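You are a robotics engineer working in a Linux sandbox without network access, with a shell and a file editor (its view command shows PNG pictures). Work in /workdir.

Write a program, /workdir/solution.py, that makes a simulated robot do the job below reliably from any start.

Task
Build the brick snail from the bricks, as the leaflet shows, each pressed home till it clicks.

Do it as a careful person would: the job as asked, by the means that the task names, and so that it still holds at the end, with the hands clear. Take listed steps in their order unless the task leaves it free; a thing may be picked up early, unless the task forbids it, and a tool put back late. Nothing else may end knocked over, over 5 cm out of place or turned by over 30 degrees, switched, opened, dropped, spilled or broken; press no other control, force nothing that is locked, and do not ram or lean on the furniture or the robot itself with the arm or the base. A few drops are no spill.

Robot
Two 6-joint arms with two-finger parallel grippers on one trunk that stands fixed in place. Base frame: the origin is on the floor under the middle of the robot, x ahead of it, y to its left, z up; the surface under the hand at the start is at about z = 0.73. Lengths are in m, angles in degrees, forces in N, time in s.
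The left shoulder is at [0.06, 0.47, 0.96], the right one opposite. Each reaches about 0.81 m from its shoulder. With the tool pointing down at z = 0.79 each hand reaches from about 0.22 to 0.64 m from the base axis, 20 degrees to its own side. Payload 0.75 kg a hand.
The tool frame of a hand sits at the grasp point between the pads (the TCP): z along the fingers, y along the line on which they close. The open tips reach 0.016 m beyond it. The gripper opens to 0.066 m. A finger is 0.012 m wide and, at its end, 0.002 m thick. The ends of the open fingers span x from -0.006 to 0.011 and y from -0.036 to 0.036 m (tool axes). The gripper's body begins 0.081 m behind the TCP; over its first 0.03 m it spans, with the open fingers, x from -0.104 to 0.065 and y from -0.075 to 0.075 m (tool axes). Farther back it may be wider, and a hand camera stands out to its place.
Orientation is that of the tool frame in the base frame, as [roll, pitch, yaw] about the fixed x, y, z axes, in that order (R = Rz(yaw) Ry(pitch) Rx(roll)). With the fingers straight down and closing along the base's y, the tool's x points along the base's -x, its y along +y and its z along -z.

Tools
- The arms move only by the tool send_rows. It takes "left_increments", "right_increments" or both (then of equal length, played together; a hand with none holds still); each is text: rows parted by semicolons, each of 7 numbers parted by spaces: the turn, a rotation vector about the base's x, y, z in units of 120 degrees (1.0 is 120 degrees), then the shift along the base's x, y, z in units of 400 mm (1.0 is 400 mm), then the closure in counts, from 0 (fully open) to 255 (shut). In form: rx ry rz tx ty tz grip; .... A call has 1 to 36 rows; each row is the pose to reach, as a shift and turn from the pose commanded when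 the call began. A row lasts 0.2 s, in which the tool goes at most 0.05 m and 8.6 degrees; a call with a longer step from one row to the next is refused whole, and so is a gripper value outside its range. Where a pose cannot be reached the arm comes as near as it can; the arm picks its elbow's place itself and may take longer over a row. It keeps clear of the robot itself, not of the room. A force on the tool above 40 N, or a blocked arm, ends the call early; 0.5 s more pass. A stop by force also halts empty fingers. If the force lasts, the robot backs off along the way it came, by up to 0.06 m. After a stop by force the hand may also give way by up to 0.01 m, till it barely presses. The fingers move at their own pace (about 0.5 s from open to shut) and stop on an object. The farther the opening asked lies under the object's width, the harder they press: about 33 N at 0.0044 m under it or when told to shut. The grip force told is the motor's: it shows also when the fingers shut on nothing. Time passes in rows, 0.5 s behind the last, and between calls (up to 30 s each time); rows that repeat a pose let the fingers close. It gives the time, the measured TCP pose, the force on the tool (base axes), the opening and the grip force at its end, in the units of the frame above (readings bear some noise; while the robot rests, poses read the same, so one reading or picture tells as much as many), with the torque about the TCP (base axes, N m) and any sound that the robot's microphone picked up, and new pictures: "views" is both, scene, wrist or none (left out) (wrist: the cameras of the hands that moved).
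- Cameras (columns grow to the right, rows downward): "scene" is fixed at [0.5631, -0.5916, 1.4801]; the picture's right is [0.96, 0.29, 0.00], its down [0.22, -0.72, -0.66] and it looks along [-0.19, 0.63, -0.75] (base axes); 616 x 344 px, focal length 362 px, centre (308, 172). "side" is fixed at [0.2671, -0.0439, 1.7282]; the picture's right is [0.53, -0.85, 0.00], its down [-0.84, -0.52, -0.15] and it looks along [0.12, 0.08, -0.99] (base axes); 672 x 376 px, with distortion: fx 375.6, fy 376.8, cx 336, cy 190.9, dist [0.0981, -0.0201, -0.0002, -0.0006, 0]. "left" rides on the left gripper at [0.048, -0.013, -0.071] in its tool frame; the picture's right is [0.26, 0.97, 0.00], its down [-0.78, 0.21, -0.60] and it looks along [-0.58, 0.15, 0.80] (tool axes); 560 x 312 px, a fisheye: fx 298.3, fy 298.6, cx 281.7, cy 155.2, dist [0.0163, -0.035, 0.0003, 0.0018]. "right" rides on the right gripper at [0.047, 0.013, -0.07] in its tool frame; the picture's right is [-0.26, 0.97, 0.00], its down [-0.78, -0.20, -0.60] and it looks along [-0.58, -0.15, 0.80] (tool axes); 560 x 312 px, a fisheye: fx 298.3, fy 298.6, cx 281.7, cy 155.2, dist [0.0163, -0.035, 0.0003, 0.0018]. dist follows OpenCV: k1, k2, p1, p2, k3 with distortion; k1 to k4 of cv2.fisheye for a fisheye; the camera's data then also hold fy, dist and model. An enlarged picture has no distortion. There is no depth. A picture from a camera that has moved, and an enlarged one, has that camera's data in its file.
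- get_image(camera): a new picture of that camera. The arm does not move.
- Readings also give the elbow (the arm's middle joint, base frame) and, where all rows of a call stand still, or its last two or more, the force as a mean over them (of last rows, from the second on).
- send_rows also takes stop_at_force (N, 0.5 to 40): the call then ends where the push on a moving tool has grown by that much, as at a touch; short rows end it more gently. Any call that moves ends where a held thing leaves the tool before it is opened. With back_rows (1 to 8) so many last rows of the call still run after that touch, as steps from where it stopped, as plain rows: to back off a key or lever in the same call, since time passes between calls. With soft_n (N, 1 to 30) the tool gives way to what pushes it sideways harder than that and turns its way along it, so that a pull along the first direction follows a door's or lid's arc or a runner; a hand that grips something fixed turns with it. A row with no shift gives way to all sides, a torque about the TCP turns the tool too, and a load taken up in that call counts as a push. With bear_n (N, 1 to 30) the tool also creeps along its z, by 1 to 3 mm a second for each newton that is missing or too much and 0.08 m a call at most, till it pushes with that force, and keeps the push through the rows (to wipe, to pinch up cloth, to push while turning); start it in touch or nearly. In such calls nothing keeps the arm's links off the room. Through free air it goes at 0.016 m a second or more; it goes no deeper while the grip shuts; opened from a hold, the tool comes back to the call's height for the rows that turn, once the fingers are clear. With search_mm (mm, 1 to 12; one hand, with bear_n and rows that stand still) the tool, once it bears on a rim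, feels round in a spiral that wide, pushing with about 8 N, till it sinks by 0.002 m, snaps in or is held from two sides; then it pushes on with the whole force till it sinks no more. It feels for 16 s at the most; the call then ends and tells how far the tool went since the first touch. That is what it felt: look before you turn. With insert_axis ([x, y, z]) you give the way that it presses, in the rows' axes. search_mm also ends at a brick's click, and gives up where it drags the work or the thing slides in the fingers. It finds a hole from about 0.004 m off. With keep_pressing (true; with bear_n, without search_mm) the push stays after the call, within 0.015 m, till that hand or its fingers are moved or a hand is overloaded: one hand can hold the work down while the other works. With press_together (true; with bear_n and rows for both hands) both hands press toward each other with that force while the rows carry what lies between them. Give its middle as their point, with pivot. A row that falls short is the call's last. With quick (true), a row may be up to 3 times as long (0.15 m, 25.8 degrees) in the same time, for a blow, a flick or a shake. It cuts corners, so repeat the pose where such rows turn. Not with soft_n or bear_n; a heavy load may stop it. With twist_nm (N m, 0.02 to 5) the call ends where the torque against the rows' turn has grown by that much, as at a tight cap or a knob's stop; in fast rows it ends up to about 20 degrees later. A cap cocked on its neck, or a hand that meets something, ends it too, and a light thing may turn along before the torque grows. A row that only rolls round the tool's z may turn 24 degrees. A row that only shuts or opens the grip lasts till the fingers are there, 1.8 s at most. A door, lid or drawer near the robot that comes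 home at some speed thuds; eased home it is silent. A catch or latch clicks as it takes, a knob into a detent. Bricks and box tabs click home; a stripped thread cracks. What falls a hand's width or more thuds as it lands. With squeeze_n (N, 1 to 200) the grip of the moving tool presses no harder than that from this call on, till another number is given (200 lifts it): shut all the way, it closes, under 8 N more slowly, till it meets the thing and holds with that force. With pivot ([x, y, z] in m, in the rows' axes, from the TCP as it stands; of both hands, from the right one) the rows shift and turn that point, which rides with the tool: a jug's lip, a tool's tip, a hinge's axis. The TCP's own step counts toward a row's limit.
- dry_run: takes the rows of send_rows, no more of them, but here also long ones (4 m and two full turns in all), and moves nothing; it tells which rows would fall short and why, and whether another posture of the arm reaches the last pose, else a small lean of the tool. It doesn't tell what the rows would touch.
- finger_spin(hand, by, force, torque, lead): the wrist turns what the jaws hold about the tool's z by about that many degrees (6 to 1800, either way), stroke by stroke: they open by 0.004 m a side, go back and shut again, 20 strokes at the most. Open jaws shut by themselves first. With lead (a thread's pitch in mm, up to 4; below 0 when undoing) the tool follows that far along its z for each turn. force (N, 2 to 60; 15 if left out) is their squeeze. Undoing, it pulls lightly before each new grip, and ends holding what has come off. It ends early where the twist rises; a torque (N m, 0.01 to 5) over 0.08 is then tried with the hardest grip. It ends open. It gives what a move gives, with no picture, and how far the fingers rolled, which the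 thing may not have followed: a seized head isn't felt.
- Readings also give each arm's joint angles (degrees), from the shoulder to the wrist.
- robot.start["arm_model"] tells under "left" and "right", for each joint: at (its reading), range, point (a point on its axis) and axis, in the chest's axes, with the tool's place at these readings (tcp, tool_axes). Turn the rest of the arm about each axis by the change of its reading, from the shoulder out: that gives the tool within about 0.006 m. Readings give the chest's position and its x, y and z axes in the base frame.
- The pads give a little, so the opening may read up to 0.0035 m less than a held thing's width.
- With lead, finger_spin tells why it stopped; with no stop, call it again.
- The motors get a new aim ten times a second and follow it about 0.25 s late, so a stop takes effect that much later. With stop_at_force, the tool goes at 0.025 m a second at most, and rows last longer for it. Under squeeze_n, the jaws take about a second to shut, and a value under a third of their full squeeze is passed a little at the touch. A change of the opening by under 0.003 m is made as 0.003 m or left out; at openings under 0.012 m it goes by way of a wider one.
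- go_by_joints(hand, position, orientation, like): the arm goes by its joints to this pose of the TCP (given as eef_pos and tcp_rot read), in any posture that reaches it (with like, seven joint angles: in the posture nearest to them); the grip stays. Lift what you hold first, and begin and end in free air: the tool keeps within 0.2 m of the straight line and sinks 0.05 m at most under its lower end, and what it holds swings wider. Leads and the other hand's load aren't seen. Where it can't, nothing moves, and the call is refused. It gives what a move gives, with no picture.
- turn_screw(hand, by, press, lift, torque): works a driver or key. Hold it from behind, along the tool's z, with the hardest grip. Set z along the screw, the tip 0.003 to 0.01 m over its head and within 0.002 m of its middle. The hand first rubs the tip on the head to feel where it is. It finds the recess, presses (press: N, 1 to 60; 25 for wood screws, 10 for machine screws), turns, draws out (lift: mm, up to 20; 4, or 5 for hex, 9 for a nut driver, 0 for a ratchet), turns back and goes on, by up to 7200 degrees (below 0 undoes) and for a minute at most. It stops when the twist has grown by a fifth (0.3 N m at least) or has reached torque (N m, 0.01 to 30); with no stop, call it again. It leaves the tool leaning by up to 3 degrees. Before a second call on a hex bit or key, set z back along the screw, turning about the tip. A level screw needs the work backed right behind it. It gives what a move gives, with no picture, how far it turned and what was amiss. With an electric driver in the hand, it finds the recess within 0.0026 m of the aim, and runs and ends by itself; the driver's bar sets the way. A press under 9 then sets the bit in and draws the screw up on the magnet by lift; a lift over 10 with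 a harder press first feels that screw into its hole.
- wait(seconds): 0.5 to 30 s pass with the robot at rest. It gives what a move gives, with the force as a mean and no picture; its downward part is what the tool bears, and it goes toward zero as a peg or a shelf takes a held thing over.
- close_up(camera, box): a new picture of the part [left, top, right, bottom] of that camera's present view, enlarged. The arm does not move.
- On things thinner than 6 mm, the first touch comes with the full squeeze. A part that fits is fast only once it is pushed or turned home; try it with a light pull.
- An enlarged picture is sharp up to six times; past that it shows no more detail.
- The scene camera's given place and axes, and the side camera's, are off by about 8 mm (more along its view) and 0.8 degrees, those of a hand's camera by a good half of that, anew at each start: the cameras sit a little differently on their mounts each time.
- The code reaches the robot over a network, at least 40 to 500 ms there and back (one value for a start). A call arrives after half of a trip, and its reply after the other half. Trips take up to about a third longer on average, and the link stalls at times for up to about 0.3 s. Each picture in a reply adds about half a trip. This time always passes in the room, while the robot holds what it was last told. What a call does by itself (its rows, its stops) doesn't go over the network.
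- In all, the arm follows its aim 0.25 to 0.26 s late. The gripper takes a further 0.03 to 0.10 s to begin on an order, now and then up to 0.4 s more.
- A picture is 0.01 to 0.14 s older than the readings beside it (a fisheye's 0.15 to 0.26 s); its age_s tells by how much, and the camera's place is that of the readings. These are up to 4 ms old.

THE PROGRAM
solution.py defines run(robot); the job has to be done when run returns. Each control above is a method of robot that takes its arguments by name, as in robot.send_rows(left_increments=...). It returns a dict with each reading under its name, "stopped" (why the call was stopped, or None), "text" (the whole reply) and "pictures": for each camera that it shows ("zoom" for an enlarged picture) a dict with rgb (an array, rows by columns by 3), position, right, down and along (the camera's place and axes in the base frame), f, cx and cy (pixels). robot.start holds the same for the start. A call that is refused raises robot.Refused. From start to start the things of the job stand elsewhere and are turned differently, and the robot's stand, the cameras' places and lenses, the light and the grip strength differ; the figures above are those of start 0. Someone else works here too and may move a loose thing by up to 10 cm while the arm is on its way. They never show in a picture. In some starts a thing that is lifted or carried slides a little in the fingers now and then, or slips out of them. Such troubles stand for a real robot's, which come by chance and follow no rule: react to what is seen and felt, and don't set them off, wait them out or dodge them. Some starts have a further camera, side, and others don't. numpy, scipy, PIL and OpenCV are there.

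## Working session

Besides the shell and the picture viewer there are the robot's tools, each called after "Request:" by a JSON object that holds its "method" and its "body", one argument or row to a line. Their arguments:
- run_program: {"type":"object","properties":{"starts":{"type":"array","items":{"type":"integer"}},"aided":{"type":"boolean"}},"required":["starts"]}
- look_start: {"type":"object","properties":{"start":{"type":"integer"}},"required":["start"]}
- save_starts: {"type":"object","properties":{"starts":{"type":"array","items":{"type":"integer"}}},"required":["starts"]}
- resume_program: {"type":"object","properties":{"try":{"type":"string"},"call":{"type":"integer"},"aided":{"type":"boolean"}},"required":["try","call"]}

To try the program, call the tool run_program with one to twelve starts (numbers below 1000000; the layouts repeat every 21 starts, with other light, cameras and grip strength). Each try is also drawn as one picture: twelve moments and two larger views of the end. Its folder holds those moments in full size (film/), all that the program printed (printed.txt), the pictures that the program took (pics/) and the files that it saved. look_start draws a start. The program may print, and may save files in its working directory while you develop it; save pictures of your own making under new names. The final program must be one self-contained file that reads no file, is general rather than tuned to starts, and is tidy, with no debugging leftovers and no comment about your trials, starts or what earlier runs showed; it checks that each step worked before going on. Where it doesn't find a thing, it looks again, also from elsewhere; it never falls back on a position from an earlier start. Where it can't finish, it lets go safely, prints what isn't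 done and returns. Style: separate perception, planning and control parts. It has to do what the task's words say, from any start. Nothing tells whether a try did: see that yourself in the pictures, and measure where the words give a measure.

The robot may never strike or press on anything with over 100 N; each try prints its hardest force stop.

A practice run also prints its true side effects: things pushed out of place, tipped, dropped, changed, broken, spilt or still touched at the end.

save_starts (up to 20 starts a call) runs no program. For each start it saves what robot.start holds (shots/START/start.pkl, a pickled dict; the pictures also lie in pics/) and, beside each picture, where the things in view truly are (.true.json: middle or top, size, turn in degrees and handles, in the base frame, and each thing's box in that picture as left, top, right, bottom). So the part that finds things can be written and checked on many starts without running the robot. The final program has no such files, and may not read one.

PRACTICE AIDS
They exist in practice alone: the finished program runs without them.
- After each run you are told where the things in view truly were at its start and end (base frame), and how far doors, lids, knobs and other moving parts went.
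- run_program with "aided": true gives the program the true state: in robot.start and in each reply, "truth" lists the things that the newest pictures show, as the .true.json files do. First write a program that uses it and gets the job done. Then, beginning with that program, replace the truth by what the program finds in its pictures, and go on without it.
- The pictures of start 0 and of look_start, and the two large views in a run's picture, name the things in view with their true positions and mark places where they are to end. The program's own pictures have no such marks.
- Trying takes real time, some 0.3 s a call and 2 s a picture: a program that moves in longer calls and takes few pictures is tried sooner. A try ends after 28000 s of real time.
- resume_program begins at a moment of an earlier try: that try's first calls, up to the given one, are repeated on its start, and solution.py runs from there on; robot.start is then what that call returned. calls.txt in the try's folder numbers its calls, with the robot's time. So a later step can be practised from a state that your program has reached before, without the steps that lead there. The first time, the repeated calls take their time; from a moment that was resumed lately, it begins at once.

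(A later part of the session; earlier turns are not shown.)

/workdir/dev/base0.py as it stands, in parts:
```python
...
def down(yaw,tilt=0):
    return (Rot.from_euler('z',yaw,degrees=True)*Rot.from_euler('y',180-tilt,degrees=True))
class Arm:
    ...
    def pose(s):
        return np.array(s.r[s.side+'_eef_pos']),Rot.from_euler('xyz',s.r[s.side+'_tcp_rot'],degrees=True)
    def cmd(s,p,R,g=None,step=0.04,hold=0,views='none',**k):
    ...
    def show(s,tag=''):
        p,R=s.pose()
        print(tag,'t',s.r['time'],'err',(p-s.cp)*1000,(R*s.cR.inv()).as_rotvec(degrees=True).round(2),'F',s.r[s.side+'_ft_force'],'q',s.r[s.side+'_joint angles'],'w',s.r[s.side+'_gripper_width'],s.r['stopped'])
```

```bash
cd /workdir; cat runs/004_start8/printed.txt; ls runs/004_start8/pics
```

```text
/workdir/runs/004_start8 True 2
first t 2.8 err [-2.7 -2.3 -2.9] [-0.11  1.61 -0.4 ] F [-4.6, -3.8, 0.5] q [40.0, 30.0, 0.0, 82.3, 1.0, 69.1, -47.0] w 0.066 None
again t 3.7 err [-2.4 -1.9 -2.9] [-0.12  1.51 -0.4 ] F [-4.2, -3.4, -0.2] q [40.0, 30.0, 0.0, 82.2, 1.0, 69.1, -47.0] w 0.066 None
time: 3.7
left_eef_pos: [0.2873, 0.0246, 1.0367]
left_tcp_rot: [179.0, -0.3, 179.8]
left_ft_force: [2.3, -3.6, 1.9]
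left_mean force: [1.34, -2.73, 1.62]
left_moment: [0.09, 0.09, 0.0]
left_gripper_width: 0.066
left_grip_force: 0.0
left_joint angles: [63.0, 31.7, 0.0, 48.2, -0.1, 101.2, 62.8]
left_elbow: [0.155, 0.2839, 1.184]
right_eef_pos: [0.4216, -0.1619, 0.8771]
right_tcp_rot: [178.5, -0.2, -93.4]
right_ft_force: [-4.2, -3.4, -0.2]
right_mean force: [-4.77, -3.86, 0.17]
right_moment: [0.03, -0.01, -0.02]
right_gripper_width: 0.066
right_grip_force: 0.1
right_joint angles: [40.0, 30.0, 0.0, 82.2, 1.0, 69.1, -47.0]
right_elbow: [0.214, -0.3401, 1.19]
right joints allow a turn about the tool's z of: [220.0, -120.0]
chest position: [0.0001, -0.0001, 0.96]
chest axes: [[1.0, 0.0, 0.0], [0.0, 1.0, 0.0], [0.0, 0.0, 1.0]]
first t 4.8 err [0.6 0.4 5.2] [ 0.16  1.09 -0.4 ] F [0.3, 0.5, 2.5] q [40.0, 36.8, 0.0, 85.4, 1.0, 58.6, -47.1] w 0.066 None
again t 5.6 err [0.9 0.5 4.7] [ 0.26  0.99 -0.4 ] F [1.0, 0.2, 3.3] q [40.0, 36.8, 0.0, 85.5, 1.0, 58.4, -47.1] w 0.066 None
time: 5.6
left_eef_pos: [0.2873, 0.0247, 1.0367]
left_tcp_rot: [179.0, -0.3, 179.8]
left_ft_force: [1.5, -2.3, 1.0]
left_mean force: [1.36, -2.04, 1.35]
left_moment: [0.12, 0.06, -0.03]
left_gripper_width: 0.066
left_grip_force: 0.0
left_joint angles: [63.0, 31.7, 0.0, 48.2, -0.1, 101.2, 62.8]
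left_elbow: [0.1542, 0.284, 1.1841]
right_eef_pos: [0.4249, -0.1595, 0.8047]
right_tcp_rot: [179.0, 0.2, -93.4]
right_ft_force: [1.0, 0.2, 3.3]
right_mean force: [0.8, 0.7, 2.09]
right_moment: [-0.11, 0.12, 0.01]
right_gripper_width: 0.066
right_grip_force: 0.0
right_joint angles: [40.0, 36.8, 0.0, 85.5, 1.0, 58.4, -47.1]
right_elbow: [0.2339, -0.324, 1.165]
right joints allow a turn about the tool's z of: [220.0, -120.0]
chest position: [0.0001, -0.0001, 0.96]
chest axes: [[1.0, 0.0, 0.0], [0.0, 1.0, 0.0], [0.0, 0.0, 1.0]]
first t 12.1 err [-1.5 -2.7 -5.3] [-1.87  0.69  0.29] F [-1.2, -1.9, -0.9] q [40.7, 30.6, 0.0, 81.7, -1.0, 69.5, 133.7] w 0.066 None
again t 12.9 err [-1.  -2.2 -5.2] [-1.77  0.59  0.19] F [0.0, 0.0, 0.4] q [40.7, 30.6, 0.0, 81.7, -1.0, 69.3, 133.9] w 0.066 None
first t 14.1 err [1.4 1.5 3.5] [-1.11 -0.14  0.  ] F [0.7, 0.3, 1.6] q [40.8, 37.1, 0.0, 85.2, -1.0, 58.3, 134.3] w 0.066 None
again t 14.9 err [1.7 1.4 3.1] [-1.01 -0.15  0.  ] F [-0.1, -0.3, 1.5] q [40.8, 37.1, 0.0, 85.2, -1.0, 58.2, 134.3] w 0.066 None
first t 20.2 err [ -3.1  -2.  -10.1] [-0.5   1.53 -0.01] F [-1.5, -0.6, -2.6] q [40.2, 30.6, 0.0, 82.6, 0.6, 68.3, -0.1] w 0.066 None
again t 21.0 err [-3.  -2.2 -9.6] [-0.57  1.61  0.19] F [-0.4, 0.1, -2.1] q [40.2, 30.6, 0.0, 82.5, 0.6, 68.5, -0.2] w 0.066 None
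first t 22.1 err [-0.4  0.2  0.5] [0.51 0.17 0.1 ] F [1.0, 0.6, 1.6] q [40.3, 36.6, 0.0, 86.7, 0.6, 56.5, -0.2] w 0.066 None
again t 23.0 err [-0.5  0.2  0. ] [0.51 0.17 0.1 ] F [0.7, 1.0, 1.7] q [40.3, 36.7, 0.0, 86.8, 0.6, 56.4, -0.2] w 0.066 None
first t 25.8 err [ -3.7  -2.7 -12.3] [-0.9   1.3   0.11] F [2.4, 0.5, -1.8] q [40.4, 30.6, 0.0, 83.0, 0.2, 68.0, 40.2] w 0.066 None
again t 26.6 err [ -3.6  -2.6 -12. ] [-0.9   1.2   0.11] F [1.9, 2.6, -2.5] q [40.4, 30.6, 0.0, 83.0, 0.2, 67.9, 40.2] w 0.066 None
first t 27.7 err [-1.3 -1.1  2.2] [ 0.2 -0.2  0. ] F [0.9, 0.6, 1.6] q [40.4, 36.2, 0.0, 87.2, 0.0, 56.4, 40.4] w 0.066 None
again t 28.6 err [-1.3 -1.   1.2] [ 0.2 -0.2  0. ] F [0.5, 1.0, 1.5] q [40.4, 36.3, 0.0, 87.2, 0.0, 56.2, 40.4] w 0.066 None
 t 32.5 err [-0.6  0.4  1.4] [0.44 0.78 0.1 ] F [-1.8, -1.5, 1.7] q [40.2, 34.8, 0.0, 85.5, 0.9, 60.1, -47.5] w 0.066 None
ax0 1 t 33.4 err [-2.  -0.8 -1.3] [0.07 1.3  0.2 ] F [-4.0, -4.1, 1.0] q [40.1, 35.2, 0.0, 85.3, 1.0, 60.5, -47.7] w 0.066 None
ax0 1 t 34.2 err [-1.7 -0.7 -1.2] [0.07 1.3  0.2 ] F [-4.7, -3.1, 0.6] q [40.0, 35.4, 0.0, 84.9, 1.0, 60.7, -47.7] w 0.066 None
ax0 1 t 35.1 err [-2.6 -0.7 -1.2] [0.07 1.3  0.2 ] F [-3.0, -2.2, 1.3] q [40.0, 35.4, 0.0, 84.9, 1.0, 60.7, -47.8] w 0.066 None
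ax0 1 t 35.9 err [-2.7 -2.  -1.5] [0.07 1.4  0.1 ] F [-4.4, -3.8, 0.7] q [39.8, 35.5, 0.0, 84.8, 1.0, 60.7, -47.9] w 0.066 None
ax0 1 t 36.8 err [-2.5 -1.9 -2.4] [0.07 1.4  0.1 ] F [-4.3, -4.6, 0.6] q [39.7, 35.7, 0.0, 84.6, 1.0, 60.8, -48.0] w 0.066 None
ax0 1 t 37.6 err [-3.4 -1.9 -2.1] [-0.03  1.4   0.1 ] F [-4.8, -3.8, 0.3] q [39.7, 35.7, 0.0, 84.5, 1.0, 60.9, -48.0] w 0.066 None
ax0 1 t 38.5 err [-2.9 -1.8 -1.6] [0.07 1.4  0.2 ] F [-4.6, -4.5, 1.3] q [39.6, 35.9, 0.0, 84.1, 1.0, 61.1, -48.1] w 0.066 None
ax0 1 t 39.3 err [-3.5 -1.6 -2. ] [-0.03  1.4   0.1 ] F [-4.3, -3.8, 0.3] q [39.6, 36.0, 0.0, 84.0, 1.0, 61.1, -48.1] w 0.066 None
ax0 1 t 40.2 err [-3.3 -1.7 -2.5] [0.07 1.4  0.1 ] F [-4.6, -4.6, 0.9] q [39.5, 36.2, 0.0, 83.8, 1.0, 61.1, -48.2] w 0.066 None
ax0 1 t 41.0 err [-2.6 -2.4 -2. ] [0.07 1.4  0.1 ] F [-4.4, -3.5, 1.3] q [39.3, 36.3, 0.0, 83.5, 1.0, 61.3, -48.4] w 0.066 None
ax0 -1 t 41.9 err [-1.5 -2.4 -2. ] [0.07 1.4  0.1 ] F [-2.4, -0.7, 0.1] q [39.3, 36.3, 0.0, 83.5, 1.0, 61.3, -48.4] w 0.066 None
ax0 -1 t 42.7 err [-0.5 -2.4 -2.1] [0.07 1.4  0.1 ] F [-1.6, -1.5, -0.2] q [39.3, 36.3, 0.0, 83.4, 1.0, 61.3, -48.4] w 0.066 None
ax0 -1 t 43.5 err [ 0.5 -2.4 -2.1] [0.07 1.4  0.1 ] F [-0.6, 0.5, 1.3] q [39.3, 36.3, 0.0, 83.4, 1.0, 61.3, -48.4] w 0.066 None
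ax0 -1 t 44.4 err [ 1.4 -2.4 -2.2] [0.07 1.4  0.1 ] F [1.3, 1.6, 0.5] q [39.3, 36.3, 0.0, 83.4, 1.0, 61.3, -48.4] w 0.066 None
ax0 -1 t 45.2 err [ 1.6 -2.8 -2.8] [-0.02  1.5   0.1 ] F [2.6, 2.6, 0.3] q [39.3, 36.3, 0.0, 83.6, 1.0, 61.3, -48.4] w 0.066 None
ax0 -1 t 46.1 err [ 0.1 -3.7 -5.2] [-0.21  1.71  0.2 ] F [3.5, 3.1, -0.3] q [39.4, 36.3, 0.0, 84.1, 1.0, 61.1, -48.3] w 0.066 None
ax0 -1 t 46.9 err [ 0.7 -3.1 -5.1] [-0.21  1.81  0.1 ] F [2.5, 2.2, -0.4] q [39.5, 36.3, 0.0, 84.1, 1.0, 61.1, -48.2] w 0.066 None
ax0 -1 t 47.8 err [-0.7 -3.2 -6.5] [-0.4   1.92  0.19] F [5.0, 3.9, -1.3] q [39.6, 36.3, 0.0, 84.5, 1.0, 61.0, -48.1] w 0.066 None
ax0 -1 t 48.6 err [-0.6 -2.8 -7.3] [-0.4   2.02  0.19] F [5.3, 3.8, -1.4] q [39.7, 36.3, 0.0, 84.7, 1.0, 60.9, -48.0] w 0.066 None
ax0 -1 t 49.5 err [ 0.4 -2.8 -7.3] [-0.4   2.02  0.19] F [5.3, 3.5, -1.7] q [39.7, 36.3, 0.0, 84.7, 1.0, 60.9, -48.0] w 0.066 None
ax1 1 t 50.3 err [-0.6 -2.9 -7.1] [-0.4   2.02  0.19] F [4.0, 2.9, -1.0] q [39.9, 36.2, 0.0, 84.7, 1.0, 60.9, -47.8] w 0.066 None
ax1 1 t 51.2 err [-0.8 -3.8 -7.1] [-0.4   2.02  0.19] F [3.1, 1.8, -0.7] q [39.9, 36.2, 0.0, 84.7, 1.0, 60.9, -47.8] w 0.066 None
ax1 1 t 52.0 err [-1.5 -4.2 -7. ] [-0.4   1.92  0.19] F [1.6, 1.3, -0.8] q [40.0, 36.2, 0.0, 84.7, 1.0, 60.9, -47.7] w 0.066 None
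ax1 1 t 52.9 err [-2.1 -4.2 -7. ] [-0.4   1.92  0.19] F [1.8, 2.6, -1.1] q [40.2, 36.2, 0.0, 84.7, 1.0, 60.9, -47.6] w 0.066 None
ax1 1 t 53.7 err [-3.  -4.1 -7. ] [-0.4   1.92  0.19] F [-0.1, 0.3, -0.7] q [40.3, 36.2, 0.0, 84.7, 1.1, 60.9, -47.4] w 0.066 None
ax1 1 t 54.6 err [-2.9 -5.  -6.9] [-0.4   1.92  0.19] F [0.0, -0.4, -1.0] q [40.4, 36.2, 0.0, 84.7, 1.1, 60.9, -47.4] w 0.066 None
ax1 1 t 55.5 err [-2.7 -4.5 -5.8] [-0.31  1.82  0.19] F [-2.2, -2.8, -1.3] q [40.5, 36.2, 0.0, 84.5, 1.1, 60.9, -47.3] w 0.066 None
ax1 1 t 56.3 err [-2.4 -4.5 -4.9] [-0.21  1.71  0.2 ] F [-3.3, -3.2, -0.5] q [40.5, 36.2, 0.0, 84.3, 1.1, 61.0, -47.2] w 0.066 None
ax1 1 t 57.2 err [-1.6 -4.2 -3.7] [-0.12  1.61  0.1 ] F [-2.6, -2.7, 0.0] q [40.6, 36.2, 0.0, 84.0, 1.1, 61.1, -47.1] w 0.066 None
ax1 1 t 58.0 err [-1.9 -4.7 -3.6] [-0.12  1.61  0.2 ] F [-2.6, -2.4, -0.2] q [40.7, 36.2, 0.0, 84.0, 1.1, 61.2, -47.1] w 0.066 None
ax1 -1 t 58.9 err [-1.9 -3.5 -3.5] [-0.12  1.61  0.2 ] F [-2.9, -2.7, -0.6] q [40.7, 36.2, 0.0, 83.9, 1.1, 61.2, -47.1] w 0.066 None
ax1 -1 t 59.7 err [-1.9 -2.5 -3.5] [-0.12  1.61  0.2 ] F [-1.6, -0.4, 0.4] q [40.7, 36.2, 0.0, 83.9, 1.1, 61.2, -47.1] w 0.066 None
ax1 -1 t 60.6 err [-1.9 -1.5 -3.5] [-0.12  1.61  0.2 ] F [2.1, 1.1, 0.1] q [40.7, 36.2, 0.0, 83.9, 1.1, 61.2, -47.1] w 0.066 None
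ax1 -1 t 61.4 err [-1.9 -0.9 -3.7] [-0.12  1.61  0.2 ] F [3.9, 3.2, 0.0] q [40.6, 36.2, 0.0, 84.0, 1.1, 61.2, -47.1] w 0.066 None
ax1 -1 t 62.3 err [-2.1 -0.7 -4.3] [-0.21  1.71  0.2 ] F [2.5, 4.1, -0.4] q [40.6, 36.2, 0.0, 84.1, 1.1, 61.1, -47.2] w 0.066 None
ax1 -1 t 63.1 err [-3.  -0.6 -5.1] [-0.31  1.82  0.19] F [3.6, 3.0, 0.3] q [40.5, 36.2, 0.0, 84.3, 1.1, 61.1, -47.2] w 0.066 None
ax1 -1 t 64.0 err [-2.6 -1.1 -5.6] [-0.3   1.92  0.09] F [3.3, 3.5, -0.8] q [40.4, 36.2, 0.0, 84.5, 1.1, 61.0, -47.3] w 0.066 None
ax1 -1 t 64.8 err [-2.3 -0.3 -5.6] [-0.31  1.82  0.19] F [4.1, 2.7, -0.2] q [40.4, 36.2, 0.0, 84.5, 1.1, 61.0, -47.4] w 0.066 None
ax1 -1 t 65.7 err [-2.2 -0.5 -6.4] [-0.3   1.92  0.09] F [5.1, 2.9, -1.4] q [40.2, 36.2, 0.0, 84.7, 1.1, 60.9, -47.5] w 0.066 None
ax1 -1 t 66.5 err [-2.5 -0.6 -7. ] [-0.4   2.02  0.09] F [4.1, 4.5, -0.4] q [40.1, 36.1, 0.0, 84.9, 1.1, 60.8, -47.6] w 0.066 None
ax2 1 t 67.3 err [-3.  -2.4 -8.9] [-0.59  2.13  0.09] F [5.5, 4.9, -1.8] q [40.0, 36.1, 0.0, 85.1, 1.1, 60.8, -47.7] w 0.066 None
ax2 1 t 68.2 err [-3.  -2.4 -9.8] [-0.49  2.13  0.09] F [4.8, 3.5, -1.5] q [40.0, 36.1, 0.0, 85.1, 1.1, 60.8, -47.7] w 0.066 None
ax2 1 t 69.0 err [ -3.   -2.5 -10.7] [-0.49  2.13  0.09] F [3.0, 4.1, -2.9] q [40.0, 36.1, 0.0, 85.2, 1.1, 60.8, -47.7] w 0.066 None
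ax2 1 t 69.9 err [ -3.   -2.9 -11.6] [-0.59  2.23  0.09] F [2.9, 3.5, -2.9] q [40.0, 36.1, 0.0, 85.2, 1.1, 60.9, -47.7] w 0.066 None
ax2 1 t 70.7 err [ -3.   -2.9 -12.4] [-0.59  2.23  0.09] F [2.9, 2.4, -3.3] q [40.0, 36.0, 0.0, 85.2, 1.1, 60.9, -47.7] w 0.066 None
ax2 1 t 71.6 err [ -3.3  -3.2 -13.1] [-0.68  2.34  0.08] F [2.6, 2.9, -4.1] q [40.0, 36.0, 0.0, 85.2, 1.1, 61.1, -47.7] w 0.066 None
ax2 1 t 72.4 err [ -3.3  -3.1 -12.7] [-0.59  2.23  0.09] F [3.2, 3.2, -3.7] q [40.0, 35.8, 0.0, 85.2, 1.1, 61.2, -47.7] w 0.066 None
ax2 1 t 73.2 err [ -3.9  -3.7 -13.5] [-0.78  2.44  0.08] F [2.3, 2.7, -3.5] q [40.0, 35.8, 0.0, 85.2, 1.1, 61.4, -47.7] w 0.066 None
ax2 1 t 74.1 err [ -3.7  -3.4 -13. ] [-0.68  2.34  0.08] F [3.8, 3.0, -4.1] q [40.0, 35.7, 0.0, 85.1, 1.1, 61.5, -47.7] w 0.066 None
ax2 1 t 74.9 err [ -4.1  -3.7 -13.6] [-0.78  2.44  0.08] F [1.9, 1.2, -3.7] q [40.0, 35.6, 0.0, 85.1, 1.1, 61.6, -47.7] w 0.066 None
ax2 -1 t 75.8 err [ -3.9  -3.6 -12.5] [-0.68  2.44  0.08] F [1.9, 1.7, -2.3] q [40.0, 35.6, 0.0, 85.1, 1.1, 61.6, -47.7] w 0.066 None
ax2 -1 t 76.6 err [ -3.8  -3.5 -11.3] [-0.68  2.34  0.08] F [2.5, 2.1, -2.9] q [40.0, 35.6, 0.0, 85.1, 1.1, 61.6, -47.7] w 0.066 None
ax2 -1 t 77.5 err [ -3.7  -3.5 -10.1] [-0.68  2.34  0.08] F [1.3, 0.8, -1.5] q [40.0, 35.5, 0.0, 85.1, 1.1, 61.6, -47.7] w 0.066 None
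ax2 -1 t 78.3 err [-3. -3. -9.] [-0.49  2.13  0.09] F [4.2, 3.8, -0.6] q [40.0, 35.5, 0.0, 85.1, 1.1, 61.4, -47.7] w 0.066 None
ax2 -1 t 79.2 err [-2.9 -3.  -7.9] [-0.49  2.13  0.09] F [2.0, 1.9, -1.3] q [40.0, 35.5, 0.0, 85.1, 1.1, 61.4, -47.7] w 0.066 None
ax2 -1 t 80.0 err [-2.4 -2.4 -7. ] [-0.4   2.02  0.09] F [4.2, 3.5, -0.9] q [40.0, 35.5, 0.0, 85.1, 1.1, 61.2, -47.7] w 0.066 None
ax2 -1 t 80.9 err [-2.1 -2.1 -6. ] [-0.3   1.92  0.09] F [4.1, 3.4, -1.3] q [40.0, 35.5, 0.0, 85.2, 1.1, 61.0, -47.7] w 0.066 None
ax2 -1 t 81.7 err [-1.9 -1.9 -5. ] [-0.21  1.81  0.1 ] F [2.5, 1.9, -0.7] q [40.0, 35.5, 0.0, 85.2, 1.1, 60.9, -47.7] w 0.066 None
ax2 -1 t 82.6 err [-1.9 -2.  -4. ] [-0.21  1.81  0.1 ] F [2.9, 1.1, -0.2] q [40.0, 35.5, 0.0, 85.2, 1.1, 60.9, -47.7] w 0.066 None
ax2 -1 t 83.4 err [-1.4 -1.4 -2.8] [-0.12  1.61  0.1 ] F [2.0, 1.4, 1.2] q [40.0, 35.5, 0.0, 85.2, 1.1, 60.7, -47.7] w 0.066 None
1.81 times; it has an f, cx and cy of its own
0.54 times; it has an f, cx and cy of its own
1.27 times; it has an f, cx and cy of its own
dict_keys(['stopped', 'text', '1.27 times; it has an f, cx and cy of its own', 'truth', 'pictures']) {'position': array([ 0.409 , -0.2082,  0.8886]), 'right': array([-0.9516,  0.3064,  0.0252]), 'down': array([0.2617, 0.7644, 0.5892]), 'along': array([ 0.1612,  0.5673, -0.8076]), 'f': 378.8, 'cx': 666.9, 'cy': 491.7, 'age_s': 0.207}
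taken dict_keys(['stopped', 'text', 'taken', 'truth', 'pictures'])
000_left.json
000_left.png
000_right.json
000_right.png
000_scene.json
000_scene.png
000_side.json
000_side.png
002_right.json
002_right.png
004_right.json
004_right.png
009_right.json
009_right.png
011_right.json
011_right.png
015_right.json
015_right.png
017_right.json
017_right.png
021_right.json
021_right.png
023_right.json
023_right.png
097_zoom.json
097_zoom.png
098_zoom.json
098_zoom.png
099_zoom.json
099_zoom.png
100_right.json
100_right.png
```

```bash
cd /workdir; python3 -c "
import cv2,numpy as np
d='runs/004_start8/pics/'
ims=[cv2.imread(d+n+'.png') for n in ['002_right','004_right','009_right','011_right','015_right','017_right','021_right','023_right','097_zoom','098_zoom','099_zoom','100_right']]
print([i.shape for i in ims])
ims=[cv2.resize(i,(560,312)) for i in ims]
cv2.imwrite('/tmp/a.png',np.vstack([np.hstack(ims[i*3:i*3+3]) for i in range(4)]))
"; cat runs/004_start8/pics/09[78]_zoom.json; cat runs/004_start8/pics/100_right.json
```

```text
[(312, 560, 3), (312, 560, 3), (312, 560, 3), (312, 560, 3), (312, 560, 3), (312, 560, 3), (312, 560, 3), (312, 560, 3), (560, 560, 3), (560, 560, 3), (560, 560, 3), (312, 560, 3)]
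{"position": [0.409, -0.2082, 0.8886], "right": [-0.9516, 0.3064, 0.0252], "down": [0.2617, 0.7645, 0.5892], "along": [0.1612, 0.5673, -0.8076], "f": 539.1, "cx": 283.8, "cy": 278.1, "age_s": 0.218}{"position": [0.409, -0.2082, 0.8886], "right": [-0.9516, 0.3064, 0.0252], "down": [0.2617, 0.7644, 0.5892], "along": [0.1612, 0.5673, -0.8076], "f": 160.7, "cx": 284.3, "cy": 278.6, "age_s": 0.229}{"position": [0.409, -0.2082, 0.8886], "right": [-0.9516, 0.3064, 0.0252], "down": [0.2617, 0.7644, 0.5892], "along": [0.1612, 0.5673, -0.8076], "f": 298.3, "cx": 281.7, "cy": 155.2, "fy": 298.6, "dist": [0.0163, -0.035, 0.0003, 0.0018], "model": "fisheye", "age_s": 0.218}
```

View /tmp/a.png

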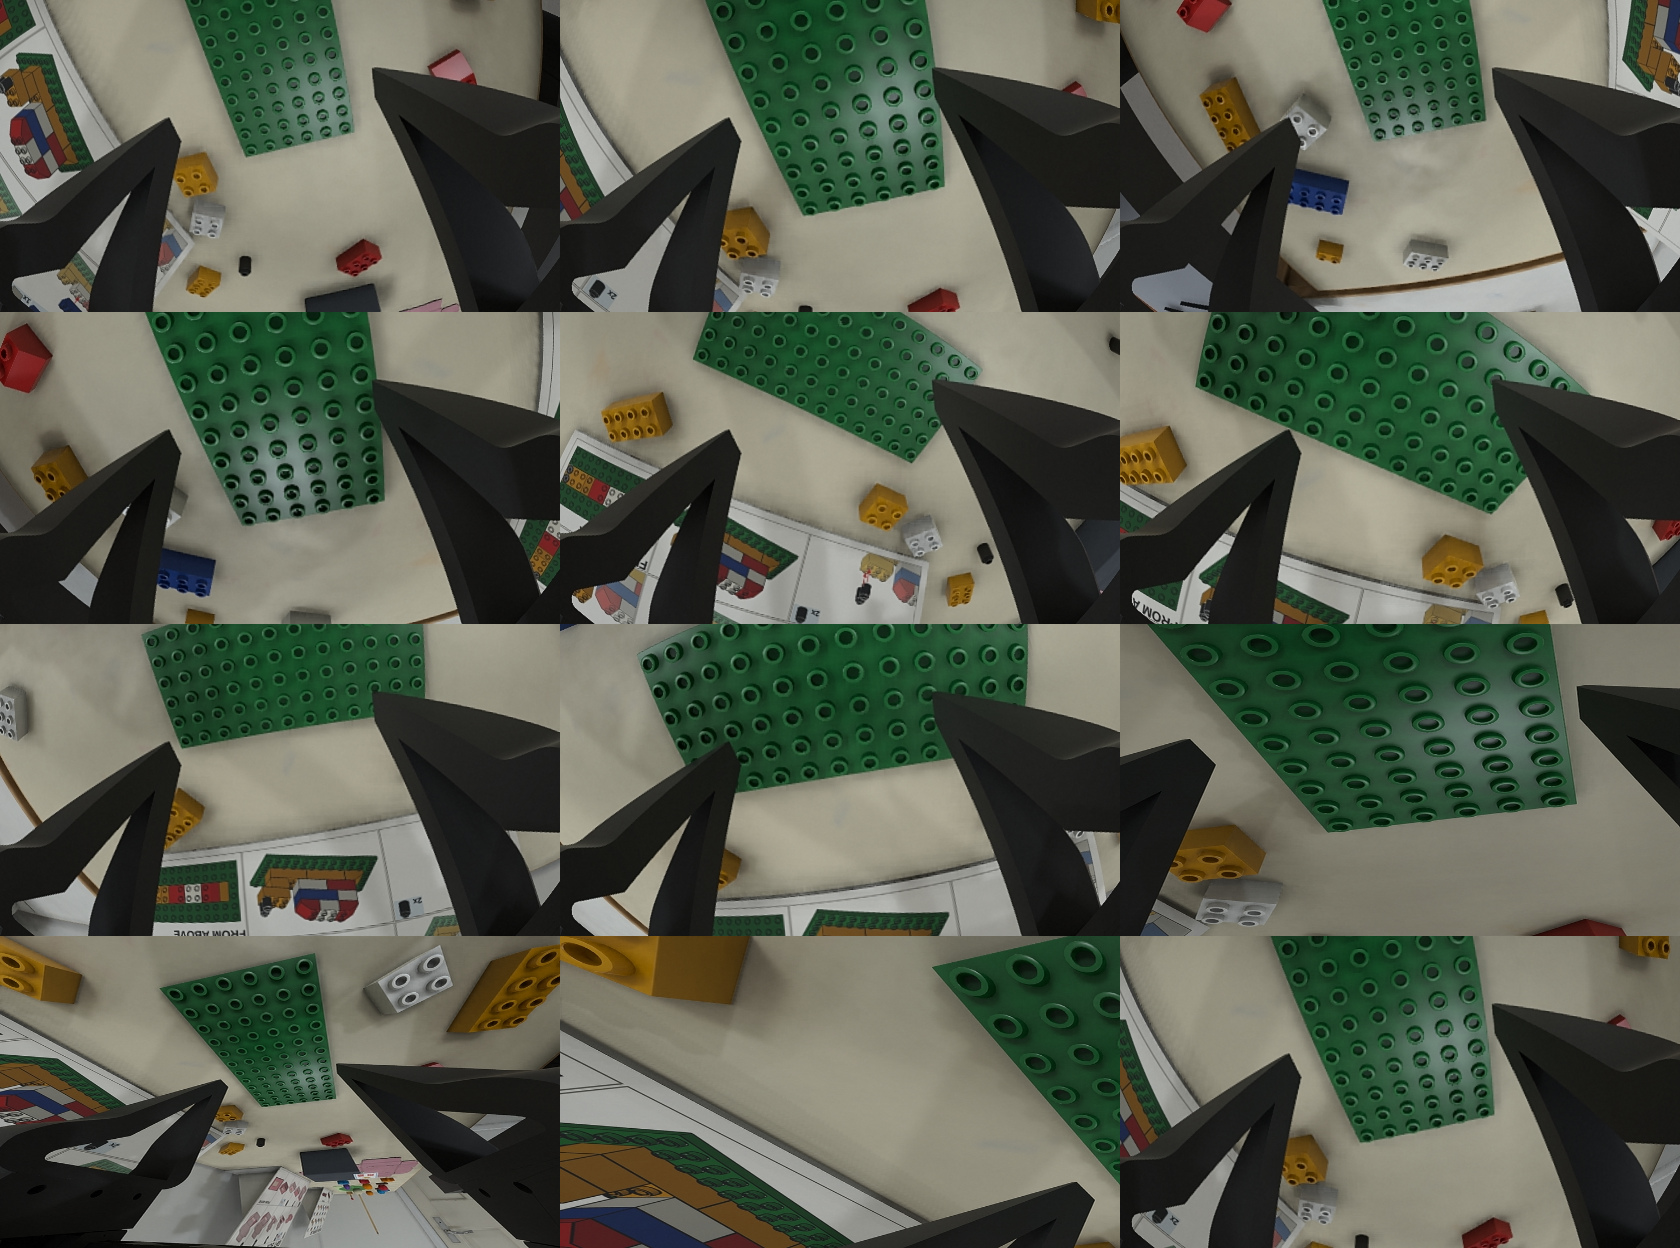

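```bash
cd /workdir; cat >> dev/base0.py <<'EOF'
    def go(s,p,R,g=None,it=2,**k):
        p=np.array(p,float)
        s.cmd(p,R,g,**k)
        for i in range(it):
            mp,mR=s.pose()
            s.cmd(s.cp+p-mp,(R*mR.inv())*s.cR)
        return s.r
LOG=open('log.txt','w')
def log(*a): print(*a,file=LOG,flush=True)
import builtins
def print(*a): log(*a)
def find(r,name): return [t for t in r['truth'] if t['name']==name]
EOF
cat dev/base0.py > solution.py; cat >> solution.py <<'EOF'
def run(robot):
    a=Arm(robot,'right'); L=[]
    def shot(tag,box=[140,30,420,186]):
        r=robot.close_up(camera='right',box=box)
        L.append(dict(tag=tag,pic=r['pictures']['zoom'],truth=r['truth'],r={k:v for k,v in a.r.items() if k not in('pictures','truth')}))
    for c,yaw in [([0.424,-0.16],87),([0.424,-0.16],20),([0.252,-0.399],-126+180),([0.252,-0.399],-126+90),([0.252,-0.399],-126),([0.289,-0.09],-73),([0.272,0.055],0),([0.323,-0.214],-65),([0.37,-0.43],-36),([0.293,-0.289],147-180)]:
        a.cmd([c[0],c[1],0.85],down(yaw))
        a.go([c[0],c[1],0.795],down(yaw),hold=1);a.show()
        shot(str(c))
        a.cmd([c[0],c[1],0.85],down(yaw))
    a.go([c[0],c[1],0.795],down(yaw),hold=1)
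    a.go([c[0],c[1],0.755],down(yaw),hold=1);a.show();shot('pre')
    r=a.cmd(a.cp,a.cR,255,hold=3);a.show();shot('grip');print(r['text'])
    r=a.go([c[0],c[1],0.83],down(yaw),hold=1);a.show();shot('lift')
    r=a.go([0.424,-0.16,0.83],down(87),hold=1);a.show();shot('over')
    r=a.go([0.424,-0.16,0.775],down(87),hold=1);a.show();shot('over2');shot('over3',[80,0,480,222])
    robot.get_image(camera='right')
    robot.close_up(camera='scene',box=[230,130,400,225])
    pickle.dump(L,open('log.pkl','wb'))
EOF
```

```text
(no output)
```

Request:
{"method": "run_program", "body": {
  "starts": [8],
  "aided": true
}}

```text
start 8: the program crashed; ended at 6 s after 4 calls; force stops 0; side effects: none; picture: runs/005_start8/film.png
truly, at the start (base frame, m): green base plate middle [0.424, -0.16, 0.735], turned -93.0 degrees; yellow two-by-two sloped brick middle [0.252, -0.399, 0.742], turned -126.0 degrees; yellow two-by-four brick middle [0.259, -0.186, 0.742], turned 82.0 degrees; yellow two-by-four brick middle [0.533, -0.301, 0.742], turned -61.0 degrees; red two-by-three brick middle [0.405, 0.122, 0.742], turned 34.0 degrees; white two-by-three brick middle [0.37, -0.43, 0.742], turned -36.0 degrees; yellow two-by-two brick middle [0.528, -0.066, 0.742], turned 86.0 degrees; white two-by-two brick middle [0.544, -0.009, 0.742], turned -36.0 degrees; blue two-by-four brick middle [0.293, -0.289, 0.742], turned 147.0 degrees; red two-by-two sloped brick middle [0.289, -0.09, 0.742], turned -73.0 degrees; white two-by-two brick middle [0.323, -0.214, 0.742], turned -65.0 degrees; red two-by-two sloped brick middle [0.246, -0.026, 0.742], turned 92.0 degrees; yellow two-by-three brick middle [0.614, 0.107, 0.742], turned 37.0 degrees; black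 round brick middle [0.272, 0.055, 0.742], turned -81.0 degrees; black round brick middle [0.541, 0.083, 0.742], turned -65.0 degrees; sticker middle [0.381, 0.275, 0.805], turned -90.0 degrees
truly, at the end (base frame, m): green base plate middle [0.424, -0.16, 0.735], turned -93.0 degrees; yellow two-by-two sloped brick middle [0.252, -0.399, 0.742], turned -126.0 degrees; yellow two-by-four brick middle [0.259, -0.186, 0.742], turned 82.0 degrees; yellow two-by-four brick middle [0.533, -0.301, 0.742], turned -61.0 degrees; red two-by-three brick middle [0.405, 0.122, 0.742], turned 34.0 degrees; white two-by-three brick middle [0.37, -0.43, 0.742], turned -36.0 degrees; yellow two-by-two brick middle [0.528, -0.066, 0.742], turned 86.0 degrees; white two-by-two brick middle [0.544, -0.009, 0.742], turned -36.0 degrees; blue two-by-four brick middle [0.293, -0.289, 0.742], turned 147.0 degrees; red two-by-two sloped brick middle [0.289, -0.09, 0.742], turned -73.0 degrees; white two-by-two brick middle [0.323, -0.214, 0.742], turned -65.0 degrees; red two-by-two sloped brick middle [0.246, -0.026, 0.742], turned 92.0 degrees; yellow two-by-three brick middle [0.614, 0.107, 0.742], turned 37.0 degrees; black round brick middle [0.272, 0.055, 0.742], turned -81.0 degrees; black round brick middle [0.541, 0.083, 0.742], turned -65.0 degrees; brick snail leaflet middle [0.679, -0.18, 0.863], turned -90.0 degrees
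Traceback (most recent call last):
  File "solution.py", line 43, in run
    a.go([c[0],c[1],0.795],down(yaw),hold=1);a.show()
                                             ~~~~~~^^
  File "solution.py", line 23, in show
    print(tag,'t',s.r['time'],'err',(p-s.cp)*1000,(R*s.cR.inv()).as_rotvec(degrees=True).round(2),'F',s.r[s.side+'_ft_force'],'q',s.r[s.side+'_joint angles'],'w',s.r[s.side+'_gripper_width'],s.r['stopped'])
    ~~~~~^^^^^^^^^^^^^^^^^^^^^^^^^^^^^^^^^^^^^^^^^^^^^^^^^^^^^^^^^^^^^^^^^^^^^^^^^^^^^^^^^^^^^^^^^^^^^^^^^^^^^^^^^^^^^^^^^^^^^^^^^^^^^^^^^^^^^^^^^^^^^^^^^^^^^^^^^^^^^^^^^^^^^^^^^^^^^^^^^^^^^^^^^^^^^^^^^^^^^
  File "solution.py", line 34, in print
    def print(*a): log(*a)
                   ~~~^^^^
  File "solution.py", line 32, in log
    def log(*a): print(*a,file=LOG,flush=True)
                 ~~~~~^^^^^^^^^^^^^^^^^^^^^^^^
TypeError: print() got an unexpected keyword argument 'file'
```

```bash
cd /workdir; cat runs/005_start8/log.txt; ls runs/005_start8/pics | grep png; cat > dev/mont.py <<'EOF'
import sys,cv2,numpy as np
def mont(ims,cols,out,size=None):
    if size: ims=[cv2.resize(i,(size,int(size*i.shape[0]/i.shape[1])),interpolation=cv2.INTER_AREA) for i in ims]
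    h=max(i.shape[0] for i in ims);w=max(i.shape[1] for i in ims)
    rows=(len(ims)+cols-1)//cols
    o=np.zeros((rows*h,cols*w,3),np.uint8)
    for k,i in enumerate(ims): o[k//cols*h:k//cols*h+i.shape[0],k%cols*w:k%cols*w+i.shape[1]]=i
    cv2.imwrite(out,o)
if __name__=='__main__':
    mont([cv2.imread(f) for f in sys.argv[4:]],int(sys.argv[2]),sys.argv[1],int(sys.argv[3]))
EOF
python3 dev/mont.py /tmp/a.png 4 480 $(ls runs/005_start8/pics/*zoom.png | head -16)
```

```text
000_left.png
000_right.png
000_scene.png
000_side.pngls: cannot access 'runs/005_start8/pics/*zoom.png': No such file or directory
Traceback (most recent call last):
  File "/workdir/dev/mont.py", line 10, in <module>
    mont([cv2.imread(f) for f in sys.argv[4:]],int(sys.argv[2]),sys.argv[1],int(sys.argv[3]))
    ~~~~^^^^^^^^^^^^^^^^^^^^^^^^^^^^^^^^^^^^^^^^^^^^^^^^^^^^^^^^^^^^^^^^^^^^^^^^^^^^^^^^^^^^^
  File "/workdir/dev/mont.py", line 4, in mont
    h=max(i.shape[0] for i in ims);w=max(i.shape[1] for i in ims)
ValueError: max() iterable argument is empty
```

View /tmp/a.png

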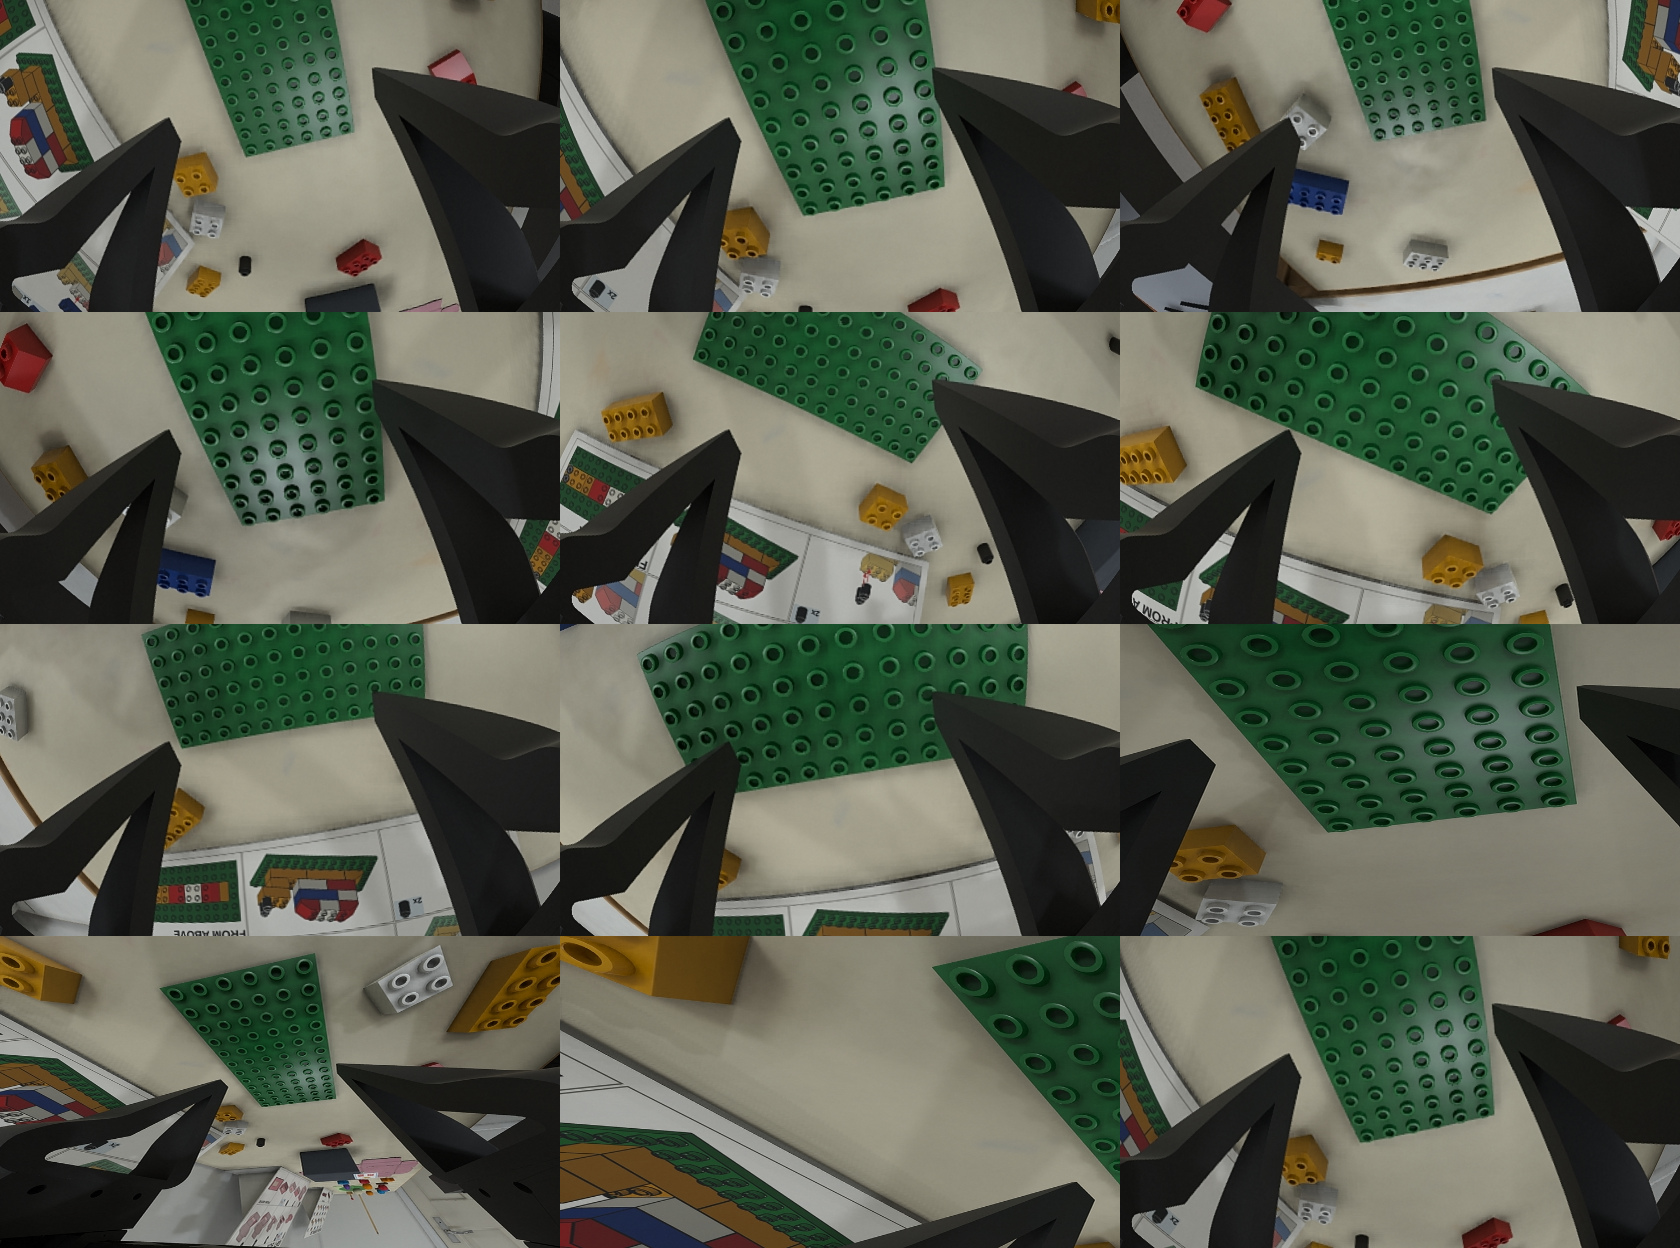

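```bash
cd /workdir; sed -i 's/^def log(\*a): print(/def log(*a): builtins.print(/' dev/base0.py solution.py; rm /tmp/a.png
```

```text
(no output)
```

Request:
{"method": "run_program", "body": {
  "starts": [8],
  "aided": true
}}

```text
start 8: the program ran to its end; ended at 92 s after 84 calls; force stops 1, the hardest at 50 N; side effects: snail is still touched; picture: runs/006_start8/film.png
truly, at the start (base frame, m): green base plate middle [0.424, -0.16, 0.735], turned -93.0 degrees; yellow two-by-two sloped brick middle [0.252, -0.399, 0.742], turned -126.0 degrees; yellow two-by-four brick middle [0.259, -0.186, 0.742], turned 82.0 degrees; yellow two-by-four brick middle [0.533, -0.301, 0.742], turned -61.0 degrees; red two-by-three brick middle [0.405, 0.122, 0.742], turned 34.0 degrees; white two-by-three brick middle [0.37, -0.43, 0.742], turned -36.0 degrees; yellow two-by-two brick middle [0.528, -0.066, 0.742], turned 86.0 degrees; white two-by-two brick middle [0.544, -0.009, 0.742], turned -36.0 degrees; blue two-by-four brick middle [0.293, -0.289, 0.742], turned 147.0 degrees; red two-by-two sloped brick middle [0.289, -0.09, 0.742], turned -73.0 degrees; white two-by-two brick middle [0.323, -0.214, 0.742], turned -65.0 degrees; red two-by-two sloped brick middle [0.246, -0.026, 0.742], turned 92.0 degrees; yellow two-by-three brick middle [0.614, 0.107, 0.742], turned 37.0 degrees; black round brick middle [0.272, 0.055, 0.742], turned -81.0 degrees; black round brick middle [0.541, 0.083, 0.742], turned -65.0 degrees; sticker middle [0.381, 0.275, 0.805], turned -90.0 degrees
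truly, at the end (base frame, m): green base plate middle [0.424, -0.159, 0.735], turned -93.0 degrees; yellow two-by-two sloped brick middle [0.252, -0.399, 0.742], turned -126.0 degrees; yellow two-by-four brick middle [0.259, -0.186, 0.742], turned 82.0 degrees; yellow two-by-four brick middle [0.533, -0.301, 0.742], turned -61.0 degrees; red two-by-three brick middle [0.405, 0.122, 0.742], turned 34.0 degrees; white two-by-three brick middle [0.366, -0.425, 0.742], turned -28.0 degrees; yellow two-by-two brick middle [0.528, -0.066, 0.742], turned 86.0 degrees; white two-by-two brick middle [0.544, -0.009, 0.742], turned -36.0 degrees; blue two-by-four brick middle [0.423, -0.188, 0.759], turned -88.0 degrees; red two-by-two sloped brick middle [0.289, -0.09, 0.742], turned -73.0 degrees; white two-by-two brick middle [0.323, -0.214, 0.742], turned -65.0 degrees; red two-by-two sloped brick middle [0.246, -0.026, 0.742], turned 92.0 degrees; yellow two-by-three brick middle [0.614, 0.107, 0.742], turned 37.0 degrees; black round brick middle [0.272, 0.055, 0.742], turned -81.0 degrees; black round brick middle [0.541, 0.083, 0.742], turned -65.0 degrees; brick snail leaflet middle [0.679, -0.18, 0.863], turned -90.0 degrees
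```

```bash
cd /workdir; cat runs/006_start8/log.txt | cut -c1-200; python3 dev/mont.py /tmp/a.png 4 480 $(ls runs/006_start8/pics/*zoom.png | head -16)
```

```text
 t 5.7 err [-1.7 -0.9 -4.9] [ 0.09  1.6  -0.2 ] F [4.2, 2.9, 0.7] q [40.4, 37.7, 0.0, 86.9, -0.1, 55.7, -46.6] w 0.066 None
 t 12.4 err [-3.7 -2.1 -0.2] [ 0.22 -0.03  0.4 ] F [-4.5, -3.5, 0.8] q [40.5, 37.3, 0.0, 87.1, -0.2, 55.8, 20.3] w 0.066 None
 t 18.9 err [0.5 1.6 4. ] [1.01 0.38 0.2 ] F [0.6, 0.2, 2.4] q [20.3, 0.7, 0.0, 151.1, 0.1, 28.2, -33.9] w 0.066 None
 t 26.3 err [-0.4 -0.2  4. ] [-0.31 -0.76  0.1 ] F [-0.3, -1.0, 0.6] q [20.4, 0.8, 0.0, 151.4, 0.0, 28.1, 56.4] w 0.066 None
 t 33.5 err [2.6 2.8 4.3] [-1.14 -0.03  0.31] F [0.4, 0.9, 3.4] q [20.3, 0.8, 0.0, 151.3, 0.5, 27.9, 145.7] w 0.066 None
 t 40.0 err [-0.7 -0.8  1.1] [-1.12 -0.44  0.31] F [0.5, 1.7, 1.3] q [59.0, 32.3, 0.0, 96.8, 0.5, 51.1, 131.6] w 0.066 None
 t 46.2 err [  26.5 -232.5   -2.1] [  -1.22   -2.29 -114.5 ] F [-1.4, -5.6, 1.1] q [65.1, 44.0, 0.0, 74.2, -0.8, 62.2, 94.6] w 0.066 None
 t 53.3 err [  0.5 -62.2 -61.3] [ -1.63   1.47 -30.23] F [0.4, 0.7, -3.3] q [44.2, 21.7, 0.0, 116.0, 0.0, 42.6, 108.7] w 0.066 None
 t 60.4 err [  2.1 -60.6 -57.6] [ -0.03   0.82 -30.6 ] F [1.6, 0.2, -4.3] q [7.5, 14.8, 0.0, 128.8, 0.2, 36.6, 43.1] w 0.066 None
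 t 67.3 err [  2.4 -65.3 -57.3] [ -0.95   1.23 -30.7 ] F [-0.7, 0.8, -3.9] q [37.6, 12.5, 0.0, 132.4, 0.6, 35.2, 69.7] w 0.066 None
 t 76.0 err [  3.2 -34.5  -9. ] [  0.45  -0.46 -18.9 ] F [-2.8, -2.1, 1.4] q [37.9, 19.9, 0.0, 132.7, 0.4, 27.5, 70.3] w 0.066 None
 t 77.9 err [  3.6 -33.7  -8.9] [  0.5  -0.6 -18.8] F [-1.6, -2.3, 0.9] q [38.0, 19.9, 0.0, 132.6, 0.4, 27.5, 70.3] w 0.0317 None
time: 77.9
left_eef_pos: [0.2871, 0.0247, 1.0368]
left_tcp_rot: [179.0, -0.2, 179.8]
left_ft_force: [-1.0, -0.1, -0.9]
left_mean force: [-0.3, -0.08, -0.08]
left_moment: [0.02, 0.04, 0.0]
left_gripper_width: 0.066
left_grip_force: 0.1
left_joint angles: [63.1, 31.6, 0.0, 48.3, -0.2, 101.1, 62.8]
left_elbow: [0.154, 0.2848, 1.184]
right_eef_pos: [0.2935, -0.2872, 0.7557]
right_tcp_rot: [180.0, -0.1, 147.3]
right_ft_force: [-1.6, -2.3, 0.9]
right_mean force: [-2.07, -1.92, 0.87]
right_moment: [0.06, -0.06, 0.0]
right_gripper_width: 0.0317
right_grip_force: 33.0
right_joint angles: [38.0, 19.9, 0.0, 132.6, 0.4, 27.5, 70.3]
right_elbow: [0.1851, -0.373, 1.2222]
right joints allow a turn about the tool's z of: [100.0, -240.0]
chest position: [0.0001, -0.0001, 0.96]
chest axes: [[1.0, 0.0, 0.0], [0.0, 1.0, 0.0], [0.0, 0.0, 1.0]]
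stops so far: 1, the hardest at 50 N
 t 81.8 err [  4.3 -34.7 -11.5] [  0.62  -0.3  -19.  ] F [-1.4, -1.5, -0.2] q [37.7, 6.2, 0.0, 131.3, 0.3, 42.3, 70.5] w 0.0317 None
 t 87.5 err [  4.  -35.8 -12.4] [  0.4    2.64 -18.9 ] F [-4.5, -4.1, 1.4] q [40.2, 33.7, 0.0, 85.6, 0.3, 60.8, -47.0] w 0.0317 None
 t 91.3 err [  1.5 -33.9 -13.9] [  0.31   2.65 -18.9 ] F [-3.3, -3.3, 0.4] q [40.4, 39.9, 0.0, 87.0, 0.3, 53.6, -46.7] w 0.0315 None
```

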